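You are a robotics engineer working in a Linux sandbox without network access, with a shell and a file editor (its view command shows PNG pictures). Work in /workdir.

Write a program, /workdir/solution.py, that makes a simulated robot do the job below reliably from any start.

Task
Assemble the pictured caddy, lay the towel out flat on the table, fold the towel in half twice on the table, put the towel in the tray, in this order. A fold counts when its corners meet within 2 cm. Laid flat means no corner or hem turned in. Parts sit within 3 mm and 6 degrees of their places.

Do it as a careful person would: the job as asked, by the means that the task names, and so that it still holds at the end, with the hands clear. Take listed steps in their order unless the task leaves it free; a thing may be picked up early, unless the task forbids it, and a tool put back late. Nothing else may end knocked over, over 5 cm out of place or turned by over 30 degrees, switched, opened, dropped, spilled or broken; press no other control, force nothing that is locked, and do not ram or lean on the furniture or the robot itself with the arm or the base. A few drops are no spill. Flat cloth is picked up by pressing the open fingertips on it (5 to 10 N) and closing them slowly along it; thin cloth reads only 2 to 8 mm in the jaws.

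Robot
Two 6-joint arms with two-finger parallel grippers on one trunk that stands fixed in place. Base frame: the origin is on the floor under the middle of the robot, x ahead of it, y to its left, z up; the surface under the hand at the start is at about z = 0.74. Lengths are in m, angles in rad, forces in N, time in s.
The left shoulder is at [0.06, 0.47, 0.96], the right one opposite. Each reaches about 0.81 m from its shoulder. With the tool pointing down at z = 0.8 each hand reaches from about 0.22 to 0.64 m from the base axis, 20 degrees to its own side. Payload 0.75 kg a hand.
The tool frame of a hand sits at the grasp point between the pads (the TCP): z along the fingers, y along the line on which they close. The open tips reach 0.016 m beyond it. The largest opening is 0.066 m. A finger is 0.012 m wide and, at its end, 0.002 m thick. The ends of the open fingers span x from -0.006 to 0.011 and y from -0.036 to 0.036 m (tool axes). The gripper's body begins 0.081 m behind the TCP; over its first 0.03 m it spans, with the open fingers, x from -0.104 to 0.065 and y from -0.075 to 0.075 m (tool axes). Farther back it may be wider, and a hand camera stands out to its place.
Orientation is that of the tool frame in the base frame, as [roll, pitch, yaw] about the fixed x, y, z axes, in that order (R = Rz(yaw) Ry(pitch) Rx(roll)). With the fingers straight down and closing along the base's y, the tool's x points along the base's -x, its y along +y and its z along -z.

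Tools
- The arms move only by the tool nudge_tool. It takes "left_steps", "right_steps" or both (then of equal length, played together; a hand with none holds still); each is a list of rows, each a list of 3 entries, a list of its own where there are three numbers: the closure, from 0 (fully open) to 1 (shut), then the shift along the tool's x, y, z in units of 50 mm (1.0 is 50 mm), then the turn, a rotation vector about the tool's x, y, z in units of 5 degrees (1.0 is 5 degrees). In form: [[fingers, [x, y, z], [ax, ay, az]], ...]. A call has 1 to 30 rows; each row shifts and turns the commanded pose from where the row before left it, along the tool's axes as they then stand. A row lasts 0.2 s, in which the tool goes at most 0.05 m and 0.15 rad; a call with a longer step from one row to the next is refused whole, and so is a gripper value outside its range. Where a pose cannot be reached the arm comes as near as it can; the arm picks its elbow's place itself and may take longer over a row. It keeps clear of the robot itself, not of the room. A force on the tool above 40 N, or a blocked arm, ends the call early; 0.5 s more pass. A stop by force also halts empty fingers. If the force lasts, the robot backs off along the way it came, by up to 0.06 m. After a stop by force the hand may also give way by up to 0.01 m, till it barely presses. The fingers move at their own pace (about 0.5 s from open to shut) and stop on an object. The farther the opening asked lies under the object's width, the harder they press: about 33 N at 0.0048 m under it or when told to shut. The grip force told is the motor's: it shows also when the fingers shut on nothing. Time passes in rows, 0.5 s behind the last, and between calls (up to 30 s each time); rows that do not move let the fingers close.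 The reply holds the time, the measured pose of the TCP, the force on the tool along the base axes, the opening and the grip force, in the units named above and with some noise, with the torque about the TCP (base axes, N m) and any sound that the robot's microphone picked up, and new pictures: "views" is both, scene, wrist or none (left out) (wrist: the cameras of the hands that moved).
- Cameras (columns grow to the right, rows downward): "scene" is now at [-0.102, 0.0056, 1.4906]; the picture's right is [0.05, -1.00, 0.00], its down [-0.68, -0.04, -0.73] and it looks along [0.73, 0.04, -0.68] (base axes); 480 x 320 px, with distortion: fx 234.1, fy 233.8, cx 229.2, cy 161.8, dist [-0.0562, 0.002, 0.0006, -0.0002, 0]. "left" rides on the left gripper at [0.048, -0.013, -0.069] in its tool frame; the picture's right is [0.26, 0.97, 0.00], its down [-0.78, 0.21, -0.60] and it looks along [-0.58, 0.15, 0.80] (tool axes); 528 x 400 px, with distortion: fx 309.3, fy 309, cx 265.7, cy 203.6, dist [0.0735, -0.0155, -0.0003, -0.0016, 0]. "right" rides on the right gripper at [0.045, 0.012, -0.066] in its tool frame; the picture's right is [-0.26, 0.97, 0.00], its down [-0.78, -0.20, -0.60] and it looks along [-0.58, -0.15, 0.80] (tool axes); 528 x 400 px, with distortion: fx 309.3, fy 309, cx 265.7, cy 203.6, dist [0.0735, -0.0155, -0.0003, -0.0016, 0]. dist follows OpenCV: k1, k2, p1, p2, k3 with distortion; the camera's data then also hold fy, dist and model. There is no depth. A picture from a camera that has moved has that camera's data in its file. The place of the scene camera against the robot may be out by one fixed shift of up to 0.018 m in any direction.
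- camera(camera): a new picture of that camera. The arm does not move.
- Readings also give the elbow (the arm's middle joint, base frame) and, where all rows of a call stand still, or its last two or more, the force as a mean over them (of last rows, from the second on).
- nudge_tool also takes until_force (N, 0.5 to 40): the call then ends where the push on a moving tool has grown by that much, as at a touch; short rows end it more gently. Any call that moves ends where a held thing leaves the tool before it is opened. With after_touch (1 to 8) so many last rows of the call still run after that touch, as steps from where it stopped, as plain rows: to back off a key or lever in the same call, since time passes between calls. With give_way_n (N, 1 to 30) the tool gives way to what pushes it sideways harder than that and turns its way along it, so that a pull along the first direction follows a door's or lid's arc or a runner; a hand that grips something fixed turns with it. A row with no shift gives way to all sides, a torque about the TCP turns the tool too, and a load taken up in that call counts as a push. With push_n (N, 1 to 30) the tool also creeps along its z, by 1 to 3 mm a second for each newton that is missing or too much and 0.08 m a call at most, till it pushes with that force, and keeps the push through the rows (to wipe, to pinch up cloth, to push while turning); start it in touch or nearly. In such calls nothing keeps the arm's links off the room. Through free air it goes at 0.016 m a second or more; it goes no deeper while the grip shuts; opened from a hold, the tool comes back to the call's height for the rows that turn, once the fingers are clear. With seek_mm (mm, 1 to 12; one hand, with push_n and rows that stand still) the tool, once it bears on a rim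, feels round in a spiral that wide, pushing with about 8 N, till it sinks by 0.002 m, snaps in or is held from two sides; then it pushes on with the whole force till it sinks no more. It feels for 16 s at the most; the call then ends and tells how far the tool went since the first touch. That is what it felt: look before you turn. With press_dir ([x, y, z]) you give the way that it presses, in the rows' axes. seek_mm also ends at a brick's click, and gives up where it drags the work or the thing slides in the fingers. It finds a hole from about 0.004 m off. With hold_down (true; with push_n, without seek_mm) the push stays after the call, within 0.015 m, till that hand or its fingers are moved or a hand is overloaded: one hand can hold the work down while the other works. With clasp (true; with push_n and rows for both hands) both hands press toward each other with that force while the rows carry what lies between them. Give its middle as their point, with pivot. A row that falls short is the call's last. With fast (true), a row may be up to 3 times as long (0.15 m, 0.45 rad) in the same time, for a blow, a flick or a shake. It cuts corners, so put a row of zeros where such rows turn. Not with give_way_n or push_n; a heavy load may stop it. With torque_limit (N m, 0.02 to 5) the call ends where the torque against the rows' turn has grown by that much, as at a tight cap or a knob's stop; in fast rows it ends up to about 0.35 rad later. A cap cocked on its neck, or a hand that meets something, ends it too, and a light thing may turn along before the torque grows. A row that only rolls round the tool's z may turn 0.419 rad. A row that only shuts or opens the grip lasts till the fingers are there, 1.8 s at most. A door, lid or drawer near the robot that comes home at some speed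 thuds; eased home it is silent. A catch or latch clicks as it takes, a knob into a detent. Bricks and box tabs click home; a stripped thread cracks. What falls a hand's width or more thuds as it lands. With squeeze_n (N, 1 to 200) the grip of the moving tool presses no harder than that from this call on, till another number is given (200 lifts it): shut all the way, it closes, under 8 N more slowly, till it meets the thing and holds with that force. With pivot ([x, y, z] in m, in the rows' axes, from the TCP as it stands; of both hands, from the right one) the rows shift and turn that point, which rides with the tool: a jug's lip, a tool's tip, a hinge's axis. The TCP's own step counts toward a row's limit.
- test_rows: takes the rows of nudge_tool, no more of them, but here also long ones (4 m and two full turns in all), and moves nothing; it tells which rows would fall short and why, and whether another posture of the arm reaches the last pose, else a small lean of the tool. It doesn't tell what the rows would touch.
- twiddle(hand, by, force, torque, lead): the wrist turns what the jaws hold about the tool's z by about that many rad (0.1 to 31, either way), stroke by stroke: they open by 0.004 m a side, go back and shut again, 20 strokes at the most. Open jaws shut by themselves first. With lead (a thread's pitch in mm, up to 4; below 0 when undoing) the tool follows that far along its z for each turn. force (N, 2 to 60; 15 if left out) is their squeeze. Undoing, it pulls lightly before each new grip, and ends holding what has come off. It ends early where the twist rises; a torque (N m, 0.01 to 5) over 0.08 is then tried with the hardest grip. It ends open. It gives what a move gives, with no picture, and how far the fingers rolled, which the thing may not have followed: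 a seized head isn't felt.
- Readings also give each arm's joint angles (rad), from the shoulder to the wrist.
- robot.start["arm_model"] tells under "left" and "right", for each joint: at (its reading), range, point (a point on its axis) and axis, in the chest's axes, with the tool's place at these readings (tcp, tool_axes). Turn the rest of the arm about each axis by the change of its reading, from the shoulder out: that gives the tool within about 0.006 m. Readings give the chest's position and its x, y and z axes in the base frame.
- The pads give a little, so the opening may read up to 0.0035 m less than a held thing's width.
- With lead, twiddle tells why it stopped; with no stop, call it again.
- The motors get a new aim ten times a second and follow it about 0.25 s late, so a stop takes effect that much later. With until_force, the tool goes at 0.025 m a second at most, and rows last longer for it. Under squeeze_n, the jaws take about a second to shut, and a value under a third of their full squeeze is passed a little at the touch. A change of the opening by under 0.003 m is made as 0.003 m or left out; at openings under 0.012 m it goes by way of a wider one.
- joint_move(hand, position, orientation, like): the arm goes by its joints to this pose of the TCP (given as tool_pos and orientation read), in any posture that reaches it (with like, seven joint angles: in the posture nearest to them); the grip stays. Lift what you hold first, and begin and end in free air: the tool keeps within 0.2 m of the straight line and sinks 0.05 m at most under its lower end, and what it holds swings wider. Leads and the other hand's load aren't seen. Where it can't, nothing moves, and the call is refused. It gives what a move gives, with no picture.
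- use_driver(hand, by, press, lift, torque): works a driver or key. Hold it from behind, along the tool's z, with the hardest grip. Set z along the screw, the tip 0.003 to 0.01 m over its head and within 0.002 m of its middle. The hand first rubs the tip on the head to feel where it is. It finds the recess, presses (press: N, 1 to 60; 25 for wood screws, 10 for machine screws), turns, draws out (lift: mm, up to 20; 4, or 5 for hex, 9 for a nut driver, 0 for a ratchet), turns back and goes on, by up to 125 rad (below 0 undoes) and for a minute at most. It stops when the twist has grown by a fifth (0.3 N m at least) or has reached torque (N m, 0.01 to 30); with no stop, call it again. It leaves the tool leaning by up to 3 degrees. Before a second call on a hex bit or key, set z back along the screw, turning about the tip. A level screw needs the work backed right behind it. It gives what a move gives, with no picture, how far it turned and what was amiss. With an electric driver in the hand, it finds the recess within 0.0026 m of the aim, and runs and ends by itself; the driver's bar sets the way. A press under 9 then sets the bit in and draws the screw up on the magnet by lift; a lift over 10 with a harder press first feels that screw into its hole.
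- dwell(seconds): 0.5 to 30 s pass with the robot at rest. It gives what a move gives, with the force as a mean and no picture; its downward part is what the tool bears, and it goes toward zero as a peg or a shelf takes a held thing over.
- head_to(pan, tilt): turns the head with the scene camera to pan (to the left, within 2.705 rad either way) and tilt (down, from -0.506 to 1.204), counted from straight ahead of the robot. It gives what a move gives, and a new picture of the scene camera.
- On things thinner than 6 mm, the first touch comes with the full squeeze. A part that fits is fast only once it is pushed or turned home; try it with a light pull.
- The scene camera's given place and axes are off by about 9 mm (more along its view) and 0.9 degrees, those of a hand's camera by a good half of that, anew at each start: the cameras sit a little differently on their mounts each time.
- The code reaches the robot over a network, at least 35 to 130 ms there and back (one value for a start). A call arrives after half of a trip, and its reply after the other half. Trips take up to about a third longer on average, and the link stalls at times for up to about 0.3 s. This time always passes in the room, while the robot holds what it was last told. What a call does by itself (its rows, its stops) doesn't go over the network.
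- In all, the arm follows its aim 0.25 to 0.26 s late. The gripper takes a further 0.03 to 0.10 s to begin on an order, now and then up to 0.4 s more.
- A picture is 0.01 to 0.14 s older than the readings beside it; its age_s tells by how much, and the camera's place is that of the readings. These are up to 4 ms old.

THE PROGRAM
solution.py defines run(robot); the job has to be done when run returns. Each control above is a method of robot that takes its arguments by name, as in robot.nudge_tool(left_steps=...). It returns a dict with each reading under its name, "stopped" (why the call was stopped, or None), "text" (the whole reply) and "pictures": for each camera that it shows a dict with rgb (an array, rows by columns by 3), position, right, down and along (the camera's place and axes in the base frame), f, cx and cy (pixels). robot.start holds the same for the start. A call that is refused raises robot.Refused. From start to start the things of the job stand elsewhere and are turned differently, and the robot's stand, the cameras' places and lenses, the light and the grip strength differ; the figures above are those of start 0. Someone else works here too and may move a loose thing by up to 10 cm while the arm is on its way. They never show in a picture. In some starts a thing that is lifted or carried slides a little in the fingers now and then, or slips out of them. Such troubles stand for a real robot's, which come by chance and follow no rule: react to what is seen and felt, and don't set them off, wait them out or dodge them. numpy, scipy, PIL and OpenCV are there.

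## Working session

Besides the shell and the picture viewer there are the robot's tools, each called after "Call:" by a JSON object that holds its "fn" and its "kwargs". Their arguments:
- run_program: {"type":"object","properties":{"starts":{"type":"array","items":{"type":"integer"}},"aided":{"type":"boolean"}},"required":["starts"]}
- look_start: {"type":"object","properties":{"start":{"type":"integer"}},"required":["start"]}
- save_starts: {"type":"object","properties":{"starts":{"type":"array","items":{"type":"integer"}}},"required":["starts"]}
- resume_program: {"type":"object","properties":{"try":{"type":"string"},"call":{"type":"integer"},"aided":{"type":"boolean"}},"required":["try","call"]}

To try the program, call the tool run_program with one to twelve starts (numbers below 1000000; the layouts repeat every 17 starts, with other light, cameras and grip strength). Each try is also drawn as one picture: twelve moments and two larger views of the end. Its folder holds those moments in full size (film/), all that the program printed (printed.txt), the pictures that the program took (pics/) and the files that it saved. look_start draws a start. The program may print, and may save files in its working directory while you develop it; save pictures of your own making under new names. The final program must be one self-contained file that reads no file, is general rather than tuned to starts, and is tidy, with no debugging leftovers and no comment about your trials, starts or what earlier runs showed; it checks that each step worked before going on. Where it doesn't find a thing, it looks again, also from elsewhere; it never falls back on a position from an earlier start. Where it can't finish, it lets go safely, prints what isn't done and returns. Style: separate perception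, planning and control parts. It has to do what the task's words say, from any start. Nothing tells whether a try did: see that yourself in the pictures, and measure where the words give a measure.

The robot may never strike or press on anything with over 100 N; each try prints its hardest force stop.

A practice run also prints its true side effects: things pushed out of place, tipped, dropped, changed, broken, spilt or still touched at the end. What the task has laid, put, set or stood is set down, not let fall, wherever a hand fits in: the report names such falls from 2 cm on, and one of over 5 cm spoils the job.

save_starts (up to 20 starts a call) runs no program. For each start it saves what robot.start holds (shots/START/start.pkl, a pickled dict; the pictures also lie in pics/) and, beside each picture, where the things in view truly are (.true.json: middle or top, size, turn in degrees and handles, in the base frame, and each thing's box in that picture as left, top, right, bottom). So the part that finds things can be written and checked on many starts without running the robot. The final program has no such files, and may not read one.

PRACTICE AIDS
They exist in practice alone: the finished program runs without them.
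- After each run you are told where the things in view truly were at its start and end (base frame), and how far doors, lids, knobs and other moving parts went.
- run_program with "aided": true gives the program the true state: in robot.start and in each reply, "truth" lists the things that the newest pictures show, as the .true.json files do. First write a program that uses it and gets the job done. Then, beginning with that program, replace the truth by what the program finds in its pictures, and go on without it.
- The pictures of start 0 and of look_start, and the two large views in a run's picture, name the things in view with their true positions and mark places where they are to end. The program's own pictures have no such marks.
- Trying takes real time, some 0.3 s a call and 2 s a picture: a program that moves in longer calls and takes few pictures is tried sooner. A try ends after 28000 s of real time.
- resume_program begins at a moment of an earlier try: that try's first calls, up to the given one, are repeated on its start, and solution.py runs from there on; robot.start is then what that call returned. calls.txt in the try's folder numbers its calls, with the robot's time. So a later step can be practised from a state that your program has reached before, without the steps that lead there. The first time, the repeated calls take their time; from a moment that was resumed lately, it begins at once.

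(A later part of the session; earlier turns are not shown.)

View /workdir/view/a.png

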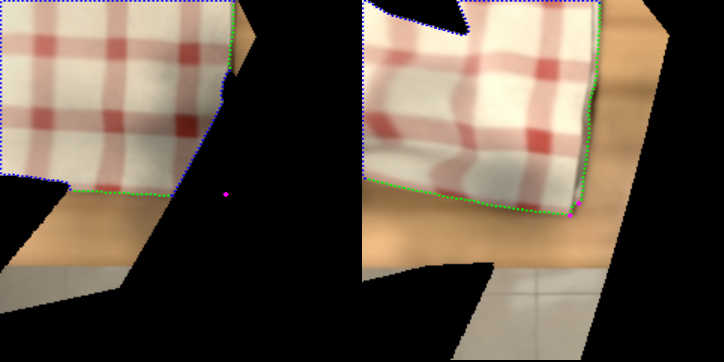

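```bash
cd /workdir && wc -l src/* && cat src/42_cloth* 
```

```text
    30 src/00_head.py
   170 src/10_geometry.py
   419 src/20_fit.py
   146 src/22_things.py
   144 src/23_parts.py
   268 src/24_cloth.py
   176 src/30_planning.py
    22 src/32_lane.py
   148 src/34_grasps.py
   253 src/40_control.py
   142 src/42_cloth.py
    94 src/50_task.py
   267 src/52_caddy.py
   592 src/54_towel.py
    27 src/60_run.py
  2898 total
# ======================================================================================
# Control: handling cloth
# ======================================================================================

PINCH_FORCE = 7.0
WIPE = 0.025            # how far the fingers wipe over an edge that they let go of
FRICTION_READING = 4.5  # what the joints' friction adds to the reading of a downward push

# How a pinch at an edge is made: the opening, how far the outer finger stands on the cloth, the tilt that
# lowers that finger, the way that the hand goes as it shuts, the least that the jaws then read, and how
# far the edge reaches beyond the fingers once it is laid down.
Bite = collections.namedtuple("Bite", "opening outer tilt sweep thinnest flap")
SMALL_BITE = Bite(0.03, -0.006, 0.08, 0.0, 0.001, 0.011)
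WIDE_BITE = Bite(0.038, -0.006, 0.06, 0.0, 0.001, 0.017)
PLEAT = Bite(0.04, 0.018, 0.0, 0.0, 0.001, 0.035)
TWO_EDGES = Bite(0.032, -0.006, 0.1, 0.02, 0.0019, 0.024)
TWO_FOLDS = Bite(0.04, -0.006, 0.11, 0.024, 0.0019, 0.03)


def bear(rig, motions, force):
    """Ends the motions of some arms with each bearing on what it stands on with a force."""
    motions = [motion.wait(1, press=force + 3).wait(1) for motion in motions]
    for _ in range(4):
        rig.play(*motions)
        readings = {motion.arm: motion.arm.read("mean force") for motion in motions}
        missing = {arm: force + FRICTION_READING - push[2] for arm, push in readings.items() if length(push) < 20}
        motions = [arm.plan().wait(1, press=arm.press + 0.7 * lack).wait(1) for arm, lack in missing.items() if lack > 1.5]
        if not motions:
            return


def press_down(rig, poses, opening, force=PINCH_FORCE):
    """Sets the fingers of some arms down at their poses."""
    bear(rig, [arm.plan().line(shifted(tool, 0.025 * UP), opening=opening).line(shifted(tool, 0.002 * UP), 0.04)
               for arm, tool in poses.items()], force)


def sweeping(arm, tool, opening, press):
    """A motion that shuts the fingers of a tilted hand so that the higher one stays where it presses
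    on the cloth, while the lower one sweeps over the table and turns the edge up against it."""
    side, tilt = np.sign(tool[2, 1]), abs(tool[2, 1])
    arm.opening = width = arm.width
    start, motion = arm.tool, arm.plan().wait(1, press=press)
    pivot, axis = apply(start, [0, side * width / 2, FINGER_TIP]), unit(np.cross(side * tool[:3, 1], UP))
    rotation = start[:3, :3]
    for gap in np.linspace(width, 0, int(width / 0.004) + 2)[1:]:
        more = tilt * opening * (1 / max(gap, opening / SCOOP) - 1 / max(width, opening / SCOOP))
        steeper, same = (pose(each, pivot - each @ [0, side * gap / 2, FINGER_TIP]) for each in (turn(more * axis) @ start[:3, :3], rotation))
        motion.line(reached := steeper if usable(arm.model, steeper) else same, rows=1, opening=gap)
        rotation = reached[:3, :3]
    return motion


def pinch(rig, poses, bite):
    """Presses the open fingers of some arms down astride an edge of the cloth, shuts them slowly
    and eases off. Cloth that slides on the fingers meanwhile ends a call, which is then taken up again."""
    opening, sweep = bite.opening, bite.sweep
    press_down(rig, poses, opening)
    presses = {arm: arm.press for arm in poses}
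    for _ in range(4 if sweep else 0):
        with contextlib.suppress(Stopped):
            if sweeps := [sweeping(arm, tool, opening, presses[arm]) for arm, tool in poses.items() if arm.width > 0.012]:
                rig.play(*sweeps)
            break
    rig.grip(list(poses), 0.0, 1 if sweep else 4)
    lifted = {arm: shifted(arm.tool, 0.012 * UP) for arm in poses}
    for _ in range(2):
        with contextlib.suppress(Stopped):
            return rig.play(*[arm.plan().wait(1, press=0).line(tool, 0.06) for arm, tool in lifted.items()])


def carry(rig, routes, speed=0.15, rotations=None, rows=None, **options):
    """Takes the fingertips of some arms through their routes' places, in step. `rotations` lists
    for an arm the tool's rotation at each place, and `rows` the length of each leg. Fails if cloth
    is lost on the way."""
    motions, holding = [arm.plan() for arm in routes], [arm for arm in routes if arm.holds]
    for leg, places in enumerate(zip(*routes.values())):
        wanted = [rotations[arm][leg] if rotations else pointing_down(upright_yaw(arm.tool)) for arm in routes]
        seconds = max(max(length(place - fingertips(motion.tool)) / speed, motion.turn_to(place, rotation) / 0.7)
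                      for motion, place, rotation in zip(motions, places, wanted))
        for motion, place, rotation in zip(motions, places, wanted):
            motion.carry(place, rows[leg] if rows else int(seconds / ROW_TIME) + 1, rotation)
    views = rig.play(*motions, **options)
    if not all(arm.holds for arm in holding):
        raise Failure("the towel slipped out of the fingers")
    return views


def release(rig, arms, opening=0.03):
    """Opens the fingers and draws them up."""
    rig.grip(arms, opening, 1)
    shift_hands(rig, arms, 0.06 * UP)


def shift_hands(rig, arms, shift, speed=0.15):
    carry(rig, {arm: [arm.tips + shift] for arm in arms}, speed, {arm: [arm.tool[:3, :3]] for arm in arms})


def wiping(arm, way):
    """A motion that wipes by some way just above what the fingers stand on, and leaves it."""
    end, rotation = arm.tips + way + 0.002 * UP, arm.tool[:3, :3]
    return arm.plan().carry(end, 3, rotation).wait(2).carry(end + 0.05 * UP, 2, rotation)


def smooth_out(rig, arms, outward):
    """Lets go of an edge so that the fingers lay down what has stood up between them."""
    rig.grip(arms, 0.012 + max(arm.width for arm in arms), 1)
    motions = [next((wiping(arm, way * outward) for way in (WIPE, 0.018, 0.01) if feasible(wiping, arm, way * outward)),
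                    arm.plan().carry(arm.tips + 0.05 * UP, 2, arm.tool[:3, :3])) for arm in arms]
    with contextlib.suppress(Stopped):
        rig.play(*motions)
    rig.grip(arms, OPENING, 1)


def iron(rig, arm, tool, outward, opening):
    """Turns the tip of a corner back out: the fingers are set down shut behind it, and the inner
    one holds the cloth while the outer one strokes over the tip."""
    rig.play(arm.plan().goto(shifted(tool, 0.04 * UP), opening=0.0))
    press_down(rig, {arm: tool}, 0.0, 4.0)
    way = arm.tool[:3, 1] * np.sign(arm.tool[:3, 1] @ outward)
    with contextlib.suppress(Stopped):
        rig.play(arm.plan().shift(way * opening / 2, rows=7, opening=opening).wait(3).wait(1, press=0))
    release(rig, [arm], opening)


def drag(rig, paths, rotations):
    """Slides cloth over what it lies on, with the shut fingers of some arms pressed on it.
    The paths list a place for each row."""
    starts = {arm: arm.model.tool(arm.plan().reach(path[0], rotations[arm])) for arm, path in paths.items()}
    rig.play(*[arm.plan().goto(shifted(tool, 0.05 * UP), opening=0.0) for arm, tool in starts.items()])
    press_down(rig, starts, 0.0, 4.0)
    motions = []
    for arm, path in paths.items():
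        motion, sunk = arm.plan(), arm.tips[2] - path[0][2]
        for place in path[1:]:
            joints = reaching(arm.model, place + sunk * UP, rotations[arm], motion.steps[-1][0])
            motion.add([motion.steps[-1][0] if joints is None else joints])
        motions.append(motion.wait(1, press=0))
    with contextlib.suppress(Stopped):
        rig.play(*motions)
    release(rig, list(paths), 0.0)
    rig.grip(list(paths), OPENING, 1)
```

```bash
cd /workdir && cat src/54_towel*
```

```text
# ======================================================================================
# The task: the towel
# ======================================================================================

ATTEMPTS = 5   # the most times that the towel is laid flat
ROUNDS = 30    # and the most moves that are spent on it each time
FLIPS = 3      # how often it is turned over for the sake of a corner's tip
CREEP = 1.09   # how much farther than the cloth the fingers go that slide it
HANG = 0.31    # how far the towel hangs down from a long hem
PACKET_YAW = 0.25  # how the folded towel is turned for both hands to draw it into the tray

# The yaws of the left and the right hand on a side, by the way that their cameras face. A hand is
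# slimmer on its camera's side: it can lean farther that way, and come nearer to the other hand.
OUTWARD, RIGHTWARD = (-np.pi / 2, np.pi / 2), (np.pi / 2, np.pi / 2)

# How a side is taken: the bites in the order in which they are tried, the way that the cameras face,
# how far from its ends the left and the right hand take it, and how far they lean away from each other.
Grip = collections.namedtuple("Grip", "bites facing insets leans")
HEM_GRIP = Grip((WIDE_BITE, WIDE_BITE, SMALL_BITE, PLEAT), OUTWARD, (0.03, 0.03), (0, 0))
SHEET_GRIP = Grip((SMALL_BITE, WIDE_BITE, WIDE_BITE), OUTWARD, (0.016, 0.016), (0, 0))
STRIP_GRIP = Grip((TWO_EDGES,) * 3, RIGHTWARD, (0.015, 0.028), (0, 0.55))
PACKET_GRIP = Grip((TWO_FOLDS,) * 3, RIGHTWARD, (0.03, 0.02), (0, 0.55))


class TowelHands:
    """The ways in which the two hands look at the towel, take it, carry it and let it go."""

    def __init__(self, place):
        self.place, self.rig = place, place.rig
        self.arms = self.left, self.right = place.rig.left, place.rig.right
        self.lane = Lane(place.near_edge, place.left_edge, place.tray)
        self.grip = HEM_GRIP

    @property
    def span(self):
        return length(self.left.tips - self.right.tips)

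    def outline(self):
        return Outline([self.rig.look()], self.lane.chart, self.place)

    def survey(self):
        """Takes the arms out of the way and looks at the towel and the tray."""
        self.place.rest(*self.arms)
        view = self.rig.look()
        self.place.follow_tray(view)
        self.lane = Lane(self.place.near_edge, self.place.left_edge, self.place.tray)
        return Outline([view], self.lane.chart, self.place)

    def close_up(self, view, place):
        return Outline([view], Chart(place - 0.12, place + 0.12, 0.001), self.place)

    def look_closely(self, poses):
        """Outlines that some hands see from just behind their poses."""
        motions = [arm.plan().swing(backed_off(arm.model, tool, 0.12), 0.25, opening=OPENING) for arm, tool in poses.items()]
        return [self.close_up(view, fingertips(tool)) for view, tool in zip(self.rig.play(*motions, look=True), poses.values())]

    def look_down(self, arm, places):
        """Close views of some places on the table."""
        views = []
        for place in places:
            joints = viewing(arm.model, arm.camera.pose(), point(place, TABLE), arm.joints)
            views += self.rig.play(arm.plan().swing(joints, 0.25, opening=OPENING), look=True)
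        return views

    def edge_pinch(self, arm, outline, lines, swerve, bite, **limits):
        """The pose for a bite at the cloth's edge, about along one of some lines: (cost, place on
        the cloth, heading into it)."""
        options = []
        for cost, inner, inward in lines:
            for more, way in swerves(inward, swerve):
                fingers = outline.border(inner, way) + np.outer([bite.outer, bite.outer + bite.opening], heading(way)[:2])
                if self.place.bare(fingers, 0.018).all():
                    options.append((cost + more, fingers.mean(0), way))
        return pinch_pose(arm.model, options, TABLE + 0.0007, bite.tilt, bite.sweep, **limits)

    def side_pinch(self, arm, outline, corners, bite, far=False):
        """The pose for a bite at this arm's end of the near or far side, between its left and its right corner."""
        index, yaw, grip = self.arms.index(arm), bearing(corners[0] - corners[1]) - np.pi / 2, self.grip
        inner = corners[index] + 0.017 * heading(yaw + np.pi * far)[:2] + grip.insets[index] * unit(corners[1 - index] - corners[index])
        return self.edge_pinch(arm, outline, [(0, inner, yaw + np.pi * far)], 0.6, bite,
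                               like=yaw + grip.facing[index], least_lean=grip.leans[index] or -0.75)

    def slide_corner(self, arm, corner):
        """Slides the near corner that an arm cannot take toward a place where it can."""
        ahead, across = self.lane.local(corner)
        widest, inward = (self.lane.width - 0.035, -0.035) if arm is self.left else (max(across - 0.03, 0.0), 0.035)
        shift = np.clip([np.clip(ahead, 0.045, 0.07) - ahead, np.clip(across, 0.0, widest) - across], -0.07, 0.07)
        path = [self.lane.at(*([ahead + 0.035, across + inward] + share * shift), 0.003) for share in np.linspace(0, 1, 5)]
        drag(self.rig, {self.left: path}, {self.left: pointing_down(-0.6)})

    def take_near_side(self, outline, grip):
        """Takes the near side of the towel, once both its corners lie where they can be taken."""
        self.grip = grip
        for _ in range(4):
            corners = Hem(outline, self.lane.yaw).corners
            awkward = [(arm, corner) for arm, corner in zip(self.arms, corners)
                       if self.lane.local(corner)[0] < 0.014 or not feasible(self.side_pinch, arm, outline, corners, grip.bites[0])]
            if not awkward:
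                return self.take_side(outline, corners)
            self.slide_corner(*awkward[0])
            outline = self.survey()
        raise Failure("the towel's near side did not come within reach")

    def take_side(self, outline, corners, far=False):
        """Pinches up a side of the towel at both its corners. Returns where the corners lay, and
        how long a flap each hand has taken."""
        outlines, yaw = dict.fromkeys(self.arms, outline), bearing(corners[0] - corners[1]) - np.pi / 2
        corners, flaps, outward = corners.copy(), np.zeros(2), yaw if far else yaw + np.pi
        for bite in self.grip.bites:
            arms = [arm for arm in self.arms if not arm.holds]
            outlines.update(zip(arms, self.look_closely({arm: self.side_pinch(arm, outlines[arm], corners, bite, far) for arm in arms})))
            for index in map(self.arms.index, arms):
                corners[index] = outlines[self.arms[index]].corner(corners[index], outward, yaw + np.pi * (0.5 - index))
                flaps[index] = bite.flap
            pinch(self.rig, {arm: self.side_pinch(arm, outlines[arm], corners, bite, far) for arm in arms}, bite)
            missed = [arm for arm in arms if arm.width < bite.thinnest or bite.sweep and left_out(arm.look(), outward, self.place)]
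            if not missed:
                return corners, flaps
            smooth_out(self.rig, missed, heading(outward)) if any(arm.holds for arm in missed) else release(self.rig, missed)
        raise Failure("a side of the towel could not be pinched up")

    def along(self, stations, middle, span):
        """Places for both hands at stations (ahead, height) of the lane."""
        return [[self.lane.at(ahead, middle + side * span / 2, height) for side in (1, -1)] for ahead, height in stations]

    def landing(self, pair):
        """The rotations with which the hands set a side down on a pair of places, with level fingertips."""
        yaws, rotations = bearing(pair[0] - pair[1]) - np.pi / 2 + np.array(self.grip.facing), {}
        for arm, place, yaw, lean in zip(self.arms, pair, yaws, self.grip.leans):
            ways = [(cost, place, way) for cost, way in swerves(yaw + np.pi / 2, 0.7)]
            rotations[arm] = pinch_pose(arm.model, ways, place[2], like=yaw, least_lean=lean or -0.75)[:3, :3]
        return rotations

    def carry_both(self, pairs, speed=0.15, given=None, **options):
        """Carries a side of the towel through pairs of places for the left and the right hand. The
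        hands' rotations at some of them may be given, by their index."""
        routes, rotations = dict(zip(self.arms, zip(*pairs))), {}
        for arm, facing, lean in zip(self.arms, self.grip.facing, self.grip.leans):
            yaws = [bearing(a - b) - np.pi / 2 + facing for a, b in pairs]
            rotations[arm] = [pointing_down(yaw, lean, yaw) for yaw in yaws]
            for index, both in (given or {}).items():
                rotations[arm][index] = both[arm]
        return carry(self.rig, routes, speed, rotations, **options)

    def set_down(self, pairs, speed, outward):
        """Carries a side of the towel down to the last pair of places and leaves it there."""
        self.carry_both(pairs, speed, {-1: self.landing(pairs[-1])})
        smooth_out(self.rig, self.arms, outward)

    def leaning(self, pair):
        """The rotations with which the hands reach a pair of places."""
        yaw = bearing(pair[0] - pair[1]) - np.pi / 2
        return {arm: arm.model.tool(arm.plan().reach(place, pointing_down(yaw + facing)))[:3, :3]
                for arm, place, facing in zip(self.arms, pair, self.grip.facing)}

    def farthest(self, across, height):
        """How far ahead in the lane the right hand gets."""
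        rotation = pointing_down(self.lane.yaw + np.pi / 2)
        return next((ahead for ahead in np.arange(0.34, 0.1, -0.005)
                     if at_ease(self.right.model, self.lane.at(ahead, across, height), rotation)), 0.1)

    def lay_down(self, arm):
        """Trails what hangs from one hand onto the lane, so that its tail lies near the robot."""
        stations = ((0.07, 0.2, 0.47), (0.36, 0.26, 0.03)) if arm is self.left else ((0.06, 0.03, 0.55), (0.08, 0.09, 0.05))
        carry(self.rig, {arm: [point(arm.tips, TABLE + stations[0][2])] + [self.lane.at(*station) for station in stations]})
        release(self.rig, [arm], OPENING)

    def withdraw(self, arms):
        """Opens some hands where they are and takes them away."""
        for arm in arms:
            with contextlib.suppress(Failure):
                release(self.rig, [arm], OPENING)
        with contextlib.suppress(Failure):
            self.place.rest(*arms)

    def let_go(self):
        """Lowers whatever the hands hold onto the free table and takes them away."""
        aloft = [arm for arm in self.arms if arm.holds and arm.tips[2] > TABLE + 0.05]
        self.withdraw([arm for arm in self.arms if arm not in aloft and (arm.opening < OPENING or arm.tips[2] < TABLE + 0.1)])
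        with contextlib.suppress(Failure):
            if len(aloft) == 2:
                self.carry_both(self.along([(0.08, 0.36), (0.2, 0.04)], min(self.span / 2 + 0.02, 0.22), min(self.span, 0.4)))
            elif aloft:
                self.lay_down(aloft[0])
        self.withdraw([arm for arm in aloft if arm.opening < OPENING])


class Spreading(TowelHands):
    """Takes the towel from a heap to lying flat, with a long hem near the robot."""

    def __init__(self, place):
        super().__init__(place)
        self.gentle = True  # whether tips are taken by a flank, which spares them a crease but is less sure

    def tip_pinch(self, arm, tip, outline, bite=SMALL_BITE):
        """The pose for a bite at a tip. Of its flanks, the one that leads to what the other hand holds is the better."""
        if not self.gentle:
            return self.edge_pinch(arm, outline, [(0, tip.inside(0.024), tip.inward)], 1.5, bite)
        other, lines = self.arms[1 - self.arms.index(arm)], []
        for flank in tip.flanks:
            inward = bearing(flank) + np.pi / 2 * np.sign(wrap(tip.inward - bearing(flank)))
            cost = -other.holds * flank @ unit(other.tips[:2] - tip.place)
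            lines.append((cost, tip.place + 0.04 * flank + 0.017 * heading(inward)[:2], inward))
        return self.edge_pinch(arm, outline, lines, 0.6, bite)

    def take_tip(self, arm, tip, outline):
        """Pinches up a tip of the towel."""
        for bite in (WIDE_BITE if self.gentle else SMALL_BITE, WIDE_BITE, WIDE_BITE, PLEAT):
            outline, = self.look_closely({arm: self.tip_pinch(arm, tip, outline)})
            tip = outline.tip_toward(tip.inward + np.pi, tip.place, 0.05)
            pinch(self.rig, {arm: self.tip_pinch(arm, tip, outline, bite)}, bite)
            if arm.holds:
                return
        raise Failure("a tip of the towel could not be pinched up")

    def fetch(self, outline):
        """Pinches the towel up wherever a hand gets at it, and lays it down in the lane."""
        places = outline.chart.xy[shrunk(outline.mask, 9)][::20]
        places = places[self.place.bare(places, 0.04) | self.place.in_tray(places, 0.04)]
        for arm in self.arms:
            for place in sorted(places, key=lambda place: length(place - arm.model.shoulder[:2, 3]))[:12]:
                ways = [(0, place, way) for way in (0, np.pi / 2)]
                if feasible(pinch_pose, arm.model, ways, level := TABLE + 0.001 + 0.004 * self.place.in_tray(place)):
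                    tool = pinch_pose(arm.model, ways, level)
                    self.rig.play(arm.plan().goto(shifted(tool, 0.04 * UP)))
                    pinch(self.rig, {arm: tool}, PLEAT)
                    return self.lay_down(arm)
        raise Failure("the towel is out of reach")

    def free_corner(self, outline):
        """The tip that looks most like a corner of the towel, and the outline that shows it. If
        the towel is spread out, its near corners are the ones to trust."""
        middle, views = point(outline.contour.mean(0), TABLE), [self.rig.look()]
        with contextlib.suppress(Failure):
            views += self.place.survey(self.left, [middle], middle + [-0.1, -0.05, 0.36], middle + [0.03, 0.08, 0.42], 2)
        outline, spread = Outline(views, self.lane.chart, self.place), outline.area > 0.55 * TOWEL_LENGTH * TOWEL_WIDTH
        tips = sorted(outline.tips(0.04, 2.6), key=lambda tip: abs(tip.angle - np.pi / 2) + 150 * tip.roughness
                      - 15 * length(tip.place - middle[:2]) + 6 * spread * tip.place[0])
        for tip in tips:
            if feasible(self.tip_pinch, self.left, tip, outline):
                return tip, outline
        raise Failure("the towel shows no tip to take it by")

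    def trail(self, start, run):
        """Hangs the towel from the left hand and trails it over the table from a place. Returns its
        tail and the outline that shows it."""
        arm, way = self.left, heading(0.25)
        rotation = pointing_down(bearing(way) - np.pi / 2)
        carry(self.rig, {arm: [arm.tips + 0.12 * UP]}, 0.2, {arm: [arm.tool[:3, :3]]})
        self.rig.play(arm.plan().swing(arm.plan().reach(self.lane.at(0.1, 0.2, 0.58), rotation), 0.25).wait(2))
        carry(self.rig, {arm: [start + 0.58 * UP]}, 0.12, {arm: [rotation]})
< truncated lines 252-340 >
...[1] < -5 or length(self.left.tips - widest) < 0.01:
                break
        return max(span, self.span - 0.006)

    def turn_hem_in(self, span):
        """Lays the hanging towel down so that its free hem lies near the robot."""
        middle = TOWEL_LENGTH / 2
        far = min(0.26, self.farthest(middle - span / 2, 0.05))
        self.carry_both(self.along([(0.04, HANG + 0.06)], middle, span), 0.2)
        self.carry_both(self.along([(0.05, HANG + 0.01), (0.13, 0.25), (far, 0.14), (far, 0.05)], middle, span))
        release(self.rig, self.arms)

    def fling_flat(self, span):
        """Swings the hanging towel out, lands its free hem far away and draws it flat toward the robot."""
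        middle, height = TOWEL_LENGTH / 2, HANG + 0.03
        end = min(0.325, *(self.farthest(middle - span / 2, height + rise) for rise in (0.03, -0.17)))
        stroke = self.along([(end - 0.23, height), (end - 0.13, height)] + [(end, height + rise) for rise in (0, 0.03, -0.05, -0.17)], middle, span)
        leaning = {0: self.leaning(stroke[1])}
        self.carry_both(stroke[:1], 0.12, leaning)
        self.carry_both(stroke, given=leaning, rows=(4, 1, 1, 1, 1, 1), fast=True)
        self.set_down(self.along([(0.095, 0.035), (0.07, 0.005)], middle, span), 0.17, -heading(self.lane.yaw))

    def iron_corner(self, place, inward):
        """Turns the tip of a corner back out if it is turned in. Tells whether it then lies flat."""
        for stroked in (False, True):
            view, = self.look_down(self.left, [place + 0.025 * heading(inward)[:2]])
            place, missing = self.close_up(view, place).dog_ear(place, inward)
            if missing < 0.008 or stroked:
                break
            ways = [(cost, place + 0.018 * heading(way)[:2], way) for cost, way in swerves(inward, 0.5)]
            for arm in [arm for arm in self.arms if feasible(pinch_pose, arm.model, ways)][:1]:
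                self.place.rest(*(other for other in self.arms if other is not arm))
                iron(self.rig, arm, pinch_pose(arm.model, ways, TABLE + 0.001, -0.04), -heading(inward), 0.04)
                self.place.rest(self.right)
        return missing < 0.008

    def iron_corners(self, sheet):
        """Tells whether all corners could be made to lie flat."""
        inwards = unit(np.roll(sheet.corners, 1, 0) - sheet.corners) + unit(np.roll(sheet.corners, -1, 0) - sheet.corners)
        return all([self.iron_corner(sheet.corners[index], bearing(inwards[index])) for index in (1, 2, 3, 0)])

    def lay_flat(self, anew=False):
        """Works on the towel till it lies flat; returns its outline. A fling smooths all but the hem
        that is held, so a faulty near hem is first turned away from the robot. That also turns the
        towel over, and so brings up a corner's tip that lies under it."""
        moves, mishaps, flips = [], 0, 0
        for _ in range(ROUNDS):
            try:
                outline = self.survey()
                if flat := outline.area > 0.9 * TOWEL_LENGTH * TOWEL_WIDTH and Sheet(outline).flat:
                    if self.iron_corners(Sheet(outline)) or flips == FLIPS:
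                        return self.survey()
                    anew, moves, flips, outline = False, [], flips + 1, self.survey()
                hem = Hem(outline, self.lane.yaw)
                spread = outline.area > (0.33 if hem.neat else 0.45) * TOWEL_LENGTH * TOWEL_WIDTH and 0.36 < hem.length < 0.51
                stuck = moves.count("turn") >= (2 if hem.length < 0.43 else 3) and not hem.neat or len(moves) == 7
                if mishaps % 4 == 3 or self.place.in_tray(outline.contour).mean() > 0.3:
                    self.fetch(outline)
                elif anew or not spread or mishaps > 1 or stuck:
                    anew, moves = False, []
                    self.take_diagonal(*self.free_corner(outline))
                    self.take_long_hem()
                    self.gentle = False
                    self.turn_hem_in(self.hang(False))
                else:
                    moves.append("fling" if hem.neat and not flat and moves[-2:] != ["fling"] * 2 else "turn")
                    self.take_near_side(outline, HEM_GRIP)
                    (self.fling_flat if moves[-1] == "fling" else self.turn_hem_in)(self.hang(hem.neat))
                mishaps = 0
            except Failure as failure:
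                report(failure)
                self.let_go()
                self.gentle, mishaps = False, mishaps + 1
        raise Failure("the towel could not be laid flat")


class Folding(TowelHands):
    """Folds the flat towel twice and puts it in the tray."""

    def fold(self, outline, half, grip, level):
        """Lays the near side on the far one. Lifting the near side first draws the far one to where
        the right hand reaches it."""
        corners, flaps = self.take_near_side(outline, grip)
        tips, width = np.array([arm.tips[:2] for arm in self.arms]), length(corners[0] - corners[1])
        insets = (tips - corners) @ unit(corners[0] - corners[1])
        middle, span = self.lane.local(tips.mean(0))[1], self.span - 0.002
        far = min(0.035 + half, self.farthest(middle - span / 2 + 0.01, 0.007))
        hands, lift = far - half - 0.02, 1.4 * half - max(flaps.mean(), 0.018)
        self.carry_both(self.along([(hands, 0.4 * lift)], middle, span))
        for _ in range(4):
            self.carry_both(self.along([(hands, lift), (hands, half - 0.04), (far - 0.12, 0.075)], middle, span))
            views = self.carry_both(self.along([(far - 0.085, 0.04)], middle, span), 0.12, look=True)
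            guesses = np.array(self.along([(far, 0)], middle - insets.mean(), width)[0])[:, :2]
            if pairs := self.fold_end(views, guesses, insets, flaps, level):
                return self.set_down(pairs, 0.1, unit(np.cross(pairs[-1][0] - pairs[-1][1], UP)))
            lift, middle = lift + 0.02, max(middle - 0.015, width / 2 - 0.015)
        raise Failure("the towel's far side did not come within reach")

    def fold_end(self, views, guesses, insets, flaps, level):
        """The last pairs of places of a fold, from what the hands see ahead of them; None if they are not within reach."""
        outlines = []
        for view, arm in zip(views, self.arms):
            with contextlib.suppress(Failure):
                outlines.append(Outline([view], Chart(arm.tips + [0.025, -0.16, 0], arm.tips + [0.17, 0.16, 0], 0.001), self.place))
        with contextlib.suppress(Failure):
            goals = far_corners(outlines, guesses, self.lane.yaw)
            across = unit(goals[0] - goals[1])
            ahead = np.array([across[1], -across[0]])
            goals += np.outer(insets, across) - np.outer(flaps, ahead)
            pairs = [[point(goal - back * ahead, level + height) for goal in goals] for back, height in ((0.025, 0.025), (0.0, 0.005))]
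            if self.landing(pairs[-1]) and self.landing(np.add(pairs[-1], point(0.6 * WIPE * ahead, 0))):
                return pairs
        return None

    def fold_sheet(self, sheet):
        self.fold(sheet.outline, TOWEL_WIDTH / 2, SHEET_GRIP, TABLE + 0.002)

    def fold_strip(self, sheet):
        self.fold(sheet.outline, TOWEL_LENGTH / 2, STRIP_GRIP, TABLE + 0.005)

    def turn_round(self, spots, goal, angle, rotations, parting=0.0):
        """Turns the towel on the table by an angle, with the hands pressed on two spots of it. The
        right hand goes straight to its goal; the left one keeps the cloth taut by parting from it."""
        start, shares = point(spots[1], TABLE), np.linspace(0, 1, 6 + round(12 * abs(angle)))
        rights = [start + share * (goal - start) + 0.004 * UP for share in shares]
        levers = [(1 + share * parting) * rot_z(share * angle) @ point(spots[0] - spots[1], 0) for share in shares]
        drag(self.rig, {self.left: np.add(rights, levers), self.right: rights}, dict(zip(self.arms, rotations)))

    def turn_strip(self, sheet):
        """Turns the once folded towel lengthwise. It ends as far ahead as the left hand can take
        its far end, and as far left as the right hand can fold it."""
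        border = next((across for across in np.arange(0.16, 0.0, -0.01) if self.farthest(across + 0.04, 0.007) > 0.255), 0.0)
        rotation = pointing_down(-0.6)
        for _ in range(3):
            spots = sheet.corners.mean(0) + np.array([[0.155, 0.025], [-0.19, -0.035]]) @ rot_z(-sheet.axis)[:2, :2]
            angle = CREEP * (self.lane.yaw - sheet.axis)
            for ahead in np.arange(0.09, 0.04, -0.005):
                goal = self.lane.at(ahead, border + 0.047)
                if at_ease(self.left.model, goal + rot_z(angle) @ point(spots[0] - spots[1], 0), rotation, 0.59):
                    break
            self.turn_round(spots, goal, angle, (rotation, pointing_down(1.3)))
            sheet = Sheet(self.survey())
            near = np.array([self.lane.local(corner) for corner in sheet.corners[:2]])
            if sheet.outline.area < 0.42 * TOWEL_LENGTH * TOWEL_WIDTH:
                raise Failure("the folded towel has crumpled")
            if abs(sheet.axis - self.lane.yaw) < 0.11 and near[:, 0].min() > 0.016 and abs(near[1, 1] - border) < 0.03:
                break
        return sheet

    def packet_place(self):
        """The farthest place to the left at which the right hand can take the twice folded towel by its right side."""
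        yaw = self.lane.yaw + PACKET_YAW
        for across in np.arange(0.4, 0.1, -0.01):
            middle = self.lane.at(max(0.145, 0.41 - self.lane.frame[0, 3]), across)
            ways = [(cost, middle + rot_z(yaw) @ [-0.085, -0.055, 0], way) for cost, way in swerves(yaw + np.pi / 2, 0.3)]
            if feasible(pinch_pose, self.right.model, ways, TABLE, TWO_FOLDS.tilt, TWO_FOLDS.sweep, yaw):
                break
        return middle

    def turn_packet(self, sheet):
        """Turns the twice folded towel till the side that the first fold has closed lies toward the tray."""
        yaw, goal = sheet.axis + np.pi, self.packet_place()
        for _ in range(4):
            middle, angle = sheet.corners.mean(0), self.lane.yaw + PACKET_YAW - yaw
            if abs(angle) < 0.15 and length(goal[:2] - middle) < 0.02:
                break
            way, strokes = 0.65 - 0.6 * angle, 2 if angle < -1.9 else 1
            lever, angle = heading(way) * 0.055 / max(abs(np.sin(way - sheet.axis)), 0.625), angle / strokes
            end = goal if strokes == 1 else self.lane.at(0.15, max(self.lane.local(middle)[1], 0.115))
            self.turn_round([middle + lever[:2], middle - lever[:2]], end - rot_z(CREEP * angle) @ lever, CREEP * angle,
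                            (pointing_down(1.3, -0.25, 1.3), pointing_down(1.3, 0.55, 1.3)), 0.06)
            sheet = Sheet(self.survey())
            yaw += angle + wrap(sheet.axis - yaw - angle, np.pi)
        return sheet

    def move_tray(self, goal, tolerance):
        """Slides the tray to a pose. The right hand grips its right wall in line with its middle."""
        for _ in range(2):
            tray, yaw = self.place.tray, bearing(goal[:3, 0])
            shift = own_places(tray, goal[:3, 3])
            if length(shift) < tolerance and abs(tray.yaw - yaw) < 10 * tolerance:
                return
            wall = [np.clip(-0.12 * np.tan(np.pi / 2 - bearing(shift)), -0.06, 0.06), 0.0015 - TRAY_SIZE[1] / 2, 0.016]
            start, rotation = apply(tray.pose(), wall), pointing_down(tray.yaw)
            above = self.right.plan().reach(start + 0.16 * UP, rotation)
            self.rig.play(self.right.plan().swing(above, 0.25, opening=0.028).carry(start + 0.03 * UP, 4, rotation).carry(start, 3, rotation))
            self.rig.grip([self.right], 0.0, 2)
            with contextlib.suppress(Failure):
                if self.right.holds:
                    carry(self.rig, {self.right: [apply(goal, wall)]}, 0.08, {self.right: [pointing_down(yaw)]})
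                    self.place.tray = Body(TRAY, goal)
            self.rig.grip([self.right], 0.02, 1)
            shift_hands(self.rig, [self.right], 0.16 * UP)
            self.survey()

    def beside(self, sheet):
        """The pose for the tray just right of the folded towel."""
        middle, rotation = sheet.corners.mean(0), rot_z(sheet.axis)
        distance = ((middle - sheet.outline.contour) @ rotation[:2, 1]).max() + 0.03 + TRAY_SIZE[1] / 2
        return pose(rotation, point(middle, TABLE) - [0, distance / np.cos(sheet.axis), 0])

    def put_in_tray(self, sheet):
        """Takes the folded towel by its closed side and draws it over the tray's left wall."""
        self.grip = PACKET_GRIP
        self.take_side(sheet.outline, sheet.corners[[2, 1]], far=True)
        tray = self.place.tray.pose()
        start = apply(inverse(tray), (self.left.tips + self.right.tips) / 2)
        offsets = np.outer([1, -1], [self.span / 2 - 0.001, 0, 0])

        def pair(across, height):
            return apply(tray, offsets + [np.interp(across, [0.03, start[1]], [-0.005, start[0]]), across, height])

        last = next((across for across in np.arange(-0.05, 0.0, 0.005)
                     if at_ease(self.left.model, pair(across, 0.016)[0], pointing_down(PACKET_YAW), 0.597)), 0.0)
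        stations = (start[1] - 0.005, 0.03), (0.125, 0.05), (0.08, 0.05), (0.02, 0.03), (last, 0.016)
        self.carry_both([pair(*station) for station in stations], 0.06)
        smooth_out(self.rig, self.arms, -tray[:3, 1])

    def advance(self, sheet, step, size):
        """Makes a step till the towel lies with a new size, as long as it keeps its old one otherwise."""
        for _ in range(3):
            try:
                step(sheet)
            except Failure as failure:
                report(failure)
                self.let_go()
            before, sheet = sheet, Sheet(self.survey())
            if sheet.measures(*size):
                return sheet
            if not sheet.measures(*before.sides[:2]):
                break
        raise Failure("the towel does not lie as it should")

    def fold_twice(self, outline):
        """Returns the sheet of the folded towel."""
        long, short = TOWEL_LENGTH, TOWEL_WIDTH / 2
        sheet = self.turn_strip(self.advance(Sheet(outline), self.fold_sheet, (long, short)))
        return self.advance(sheet, self.fold_strip, (short, long / 2))

    def stow(self, sheet):
        """Puts the folded towel in the tray, which is slid nearer for that, and back again."""
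        sheet = self.turn_packet(sheet)
        home = self.place.tray.pose()
        try:
            self.move_tray(self.beside(sheet), 0.012)
            self.put_in_tray(Sheet(self.survey()))
        except Failure as failure:
            report(failure)
            self.withdraw(self.arms)
        self.survey()
        self.move_tray(home, 0.025)
        if not self.place.in_tray(self.survey().contour, -0.005).all():
            raise Failure("the towel does not lie in the tray")
```

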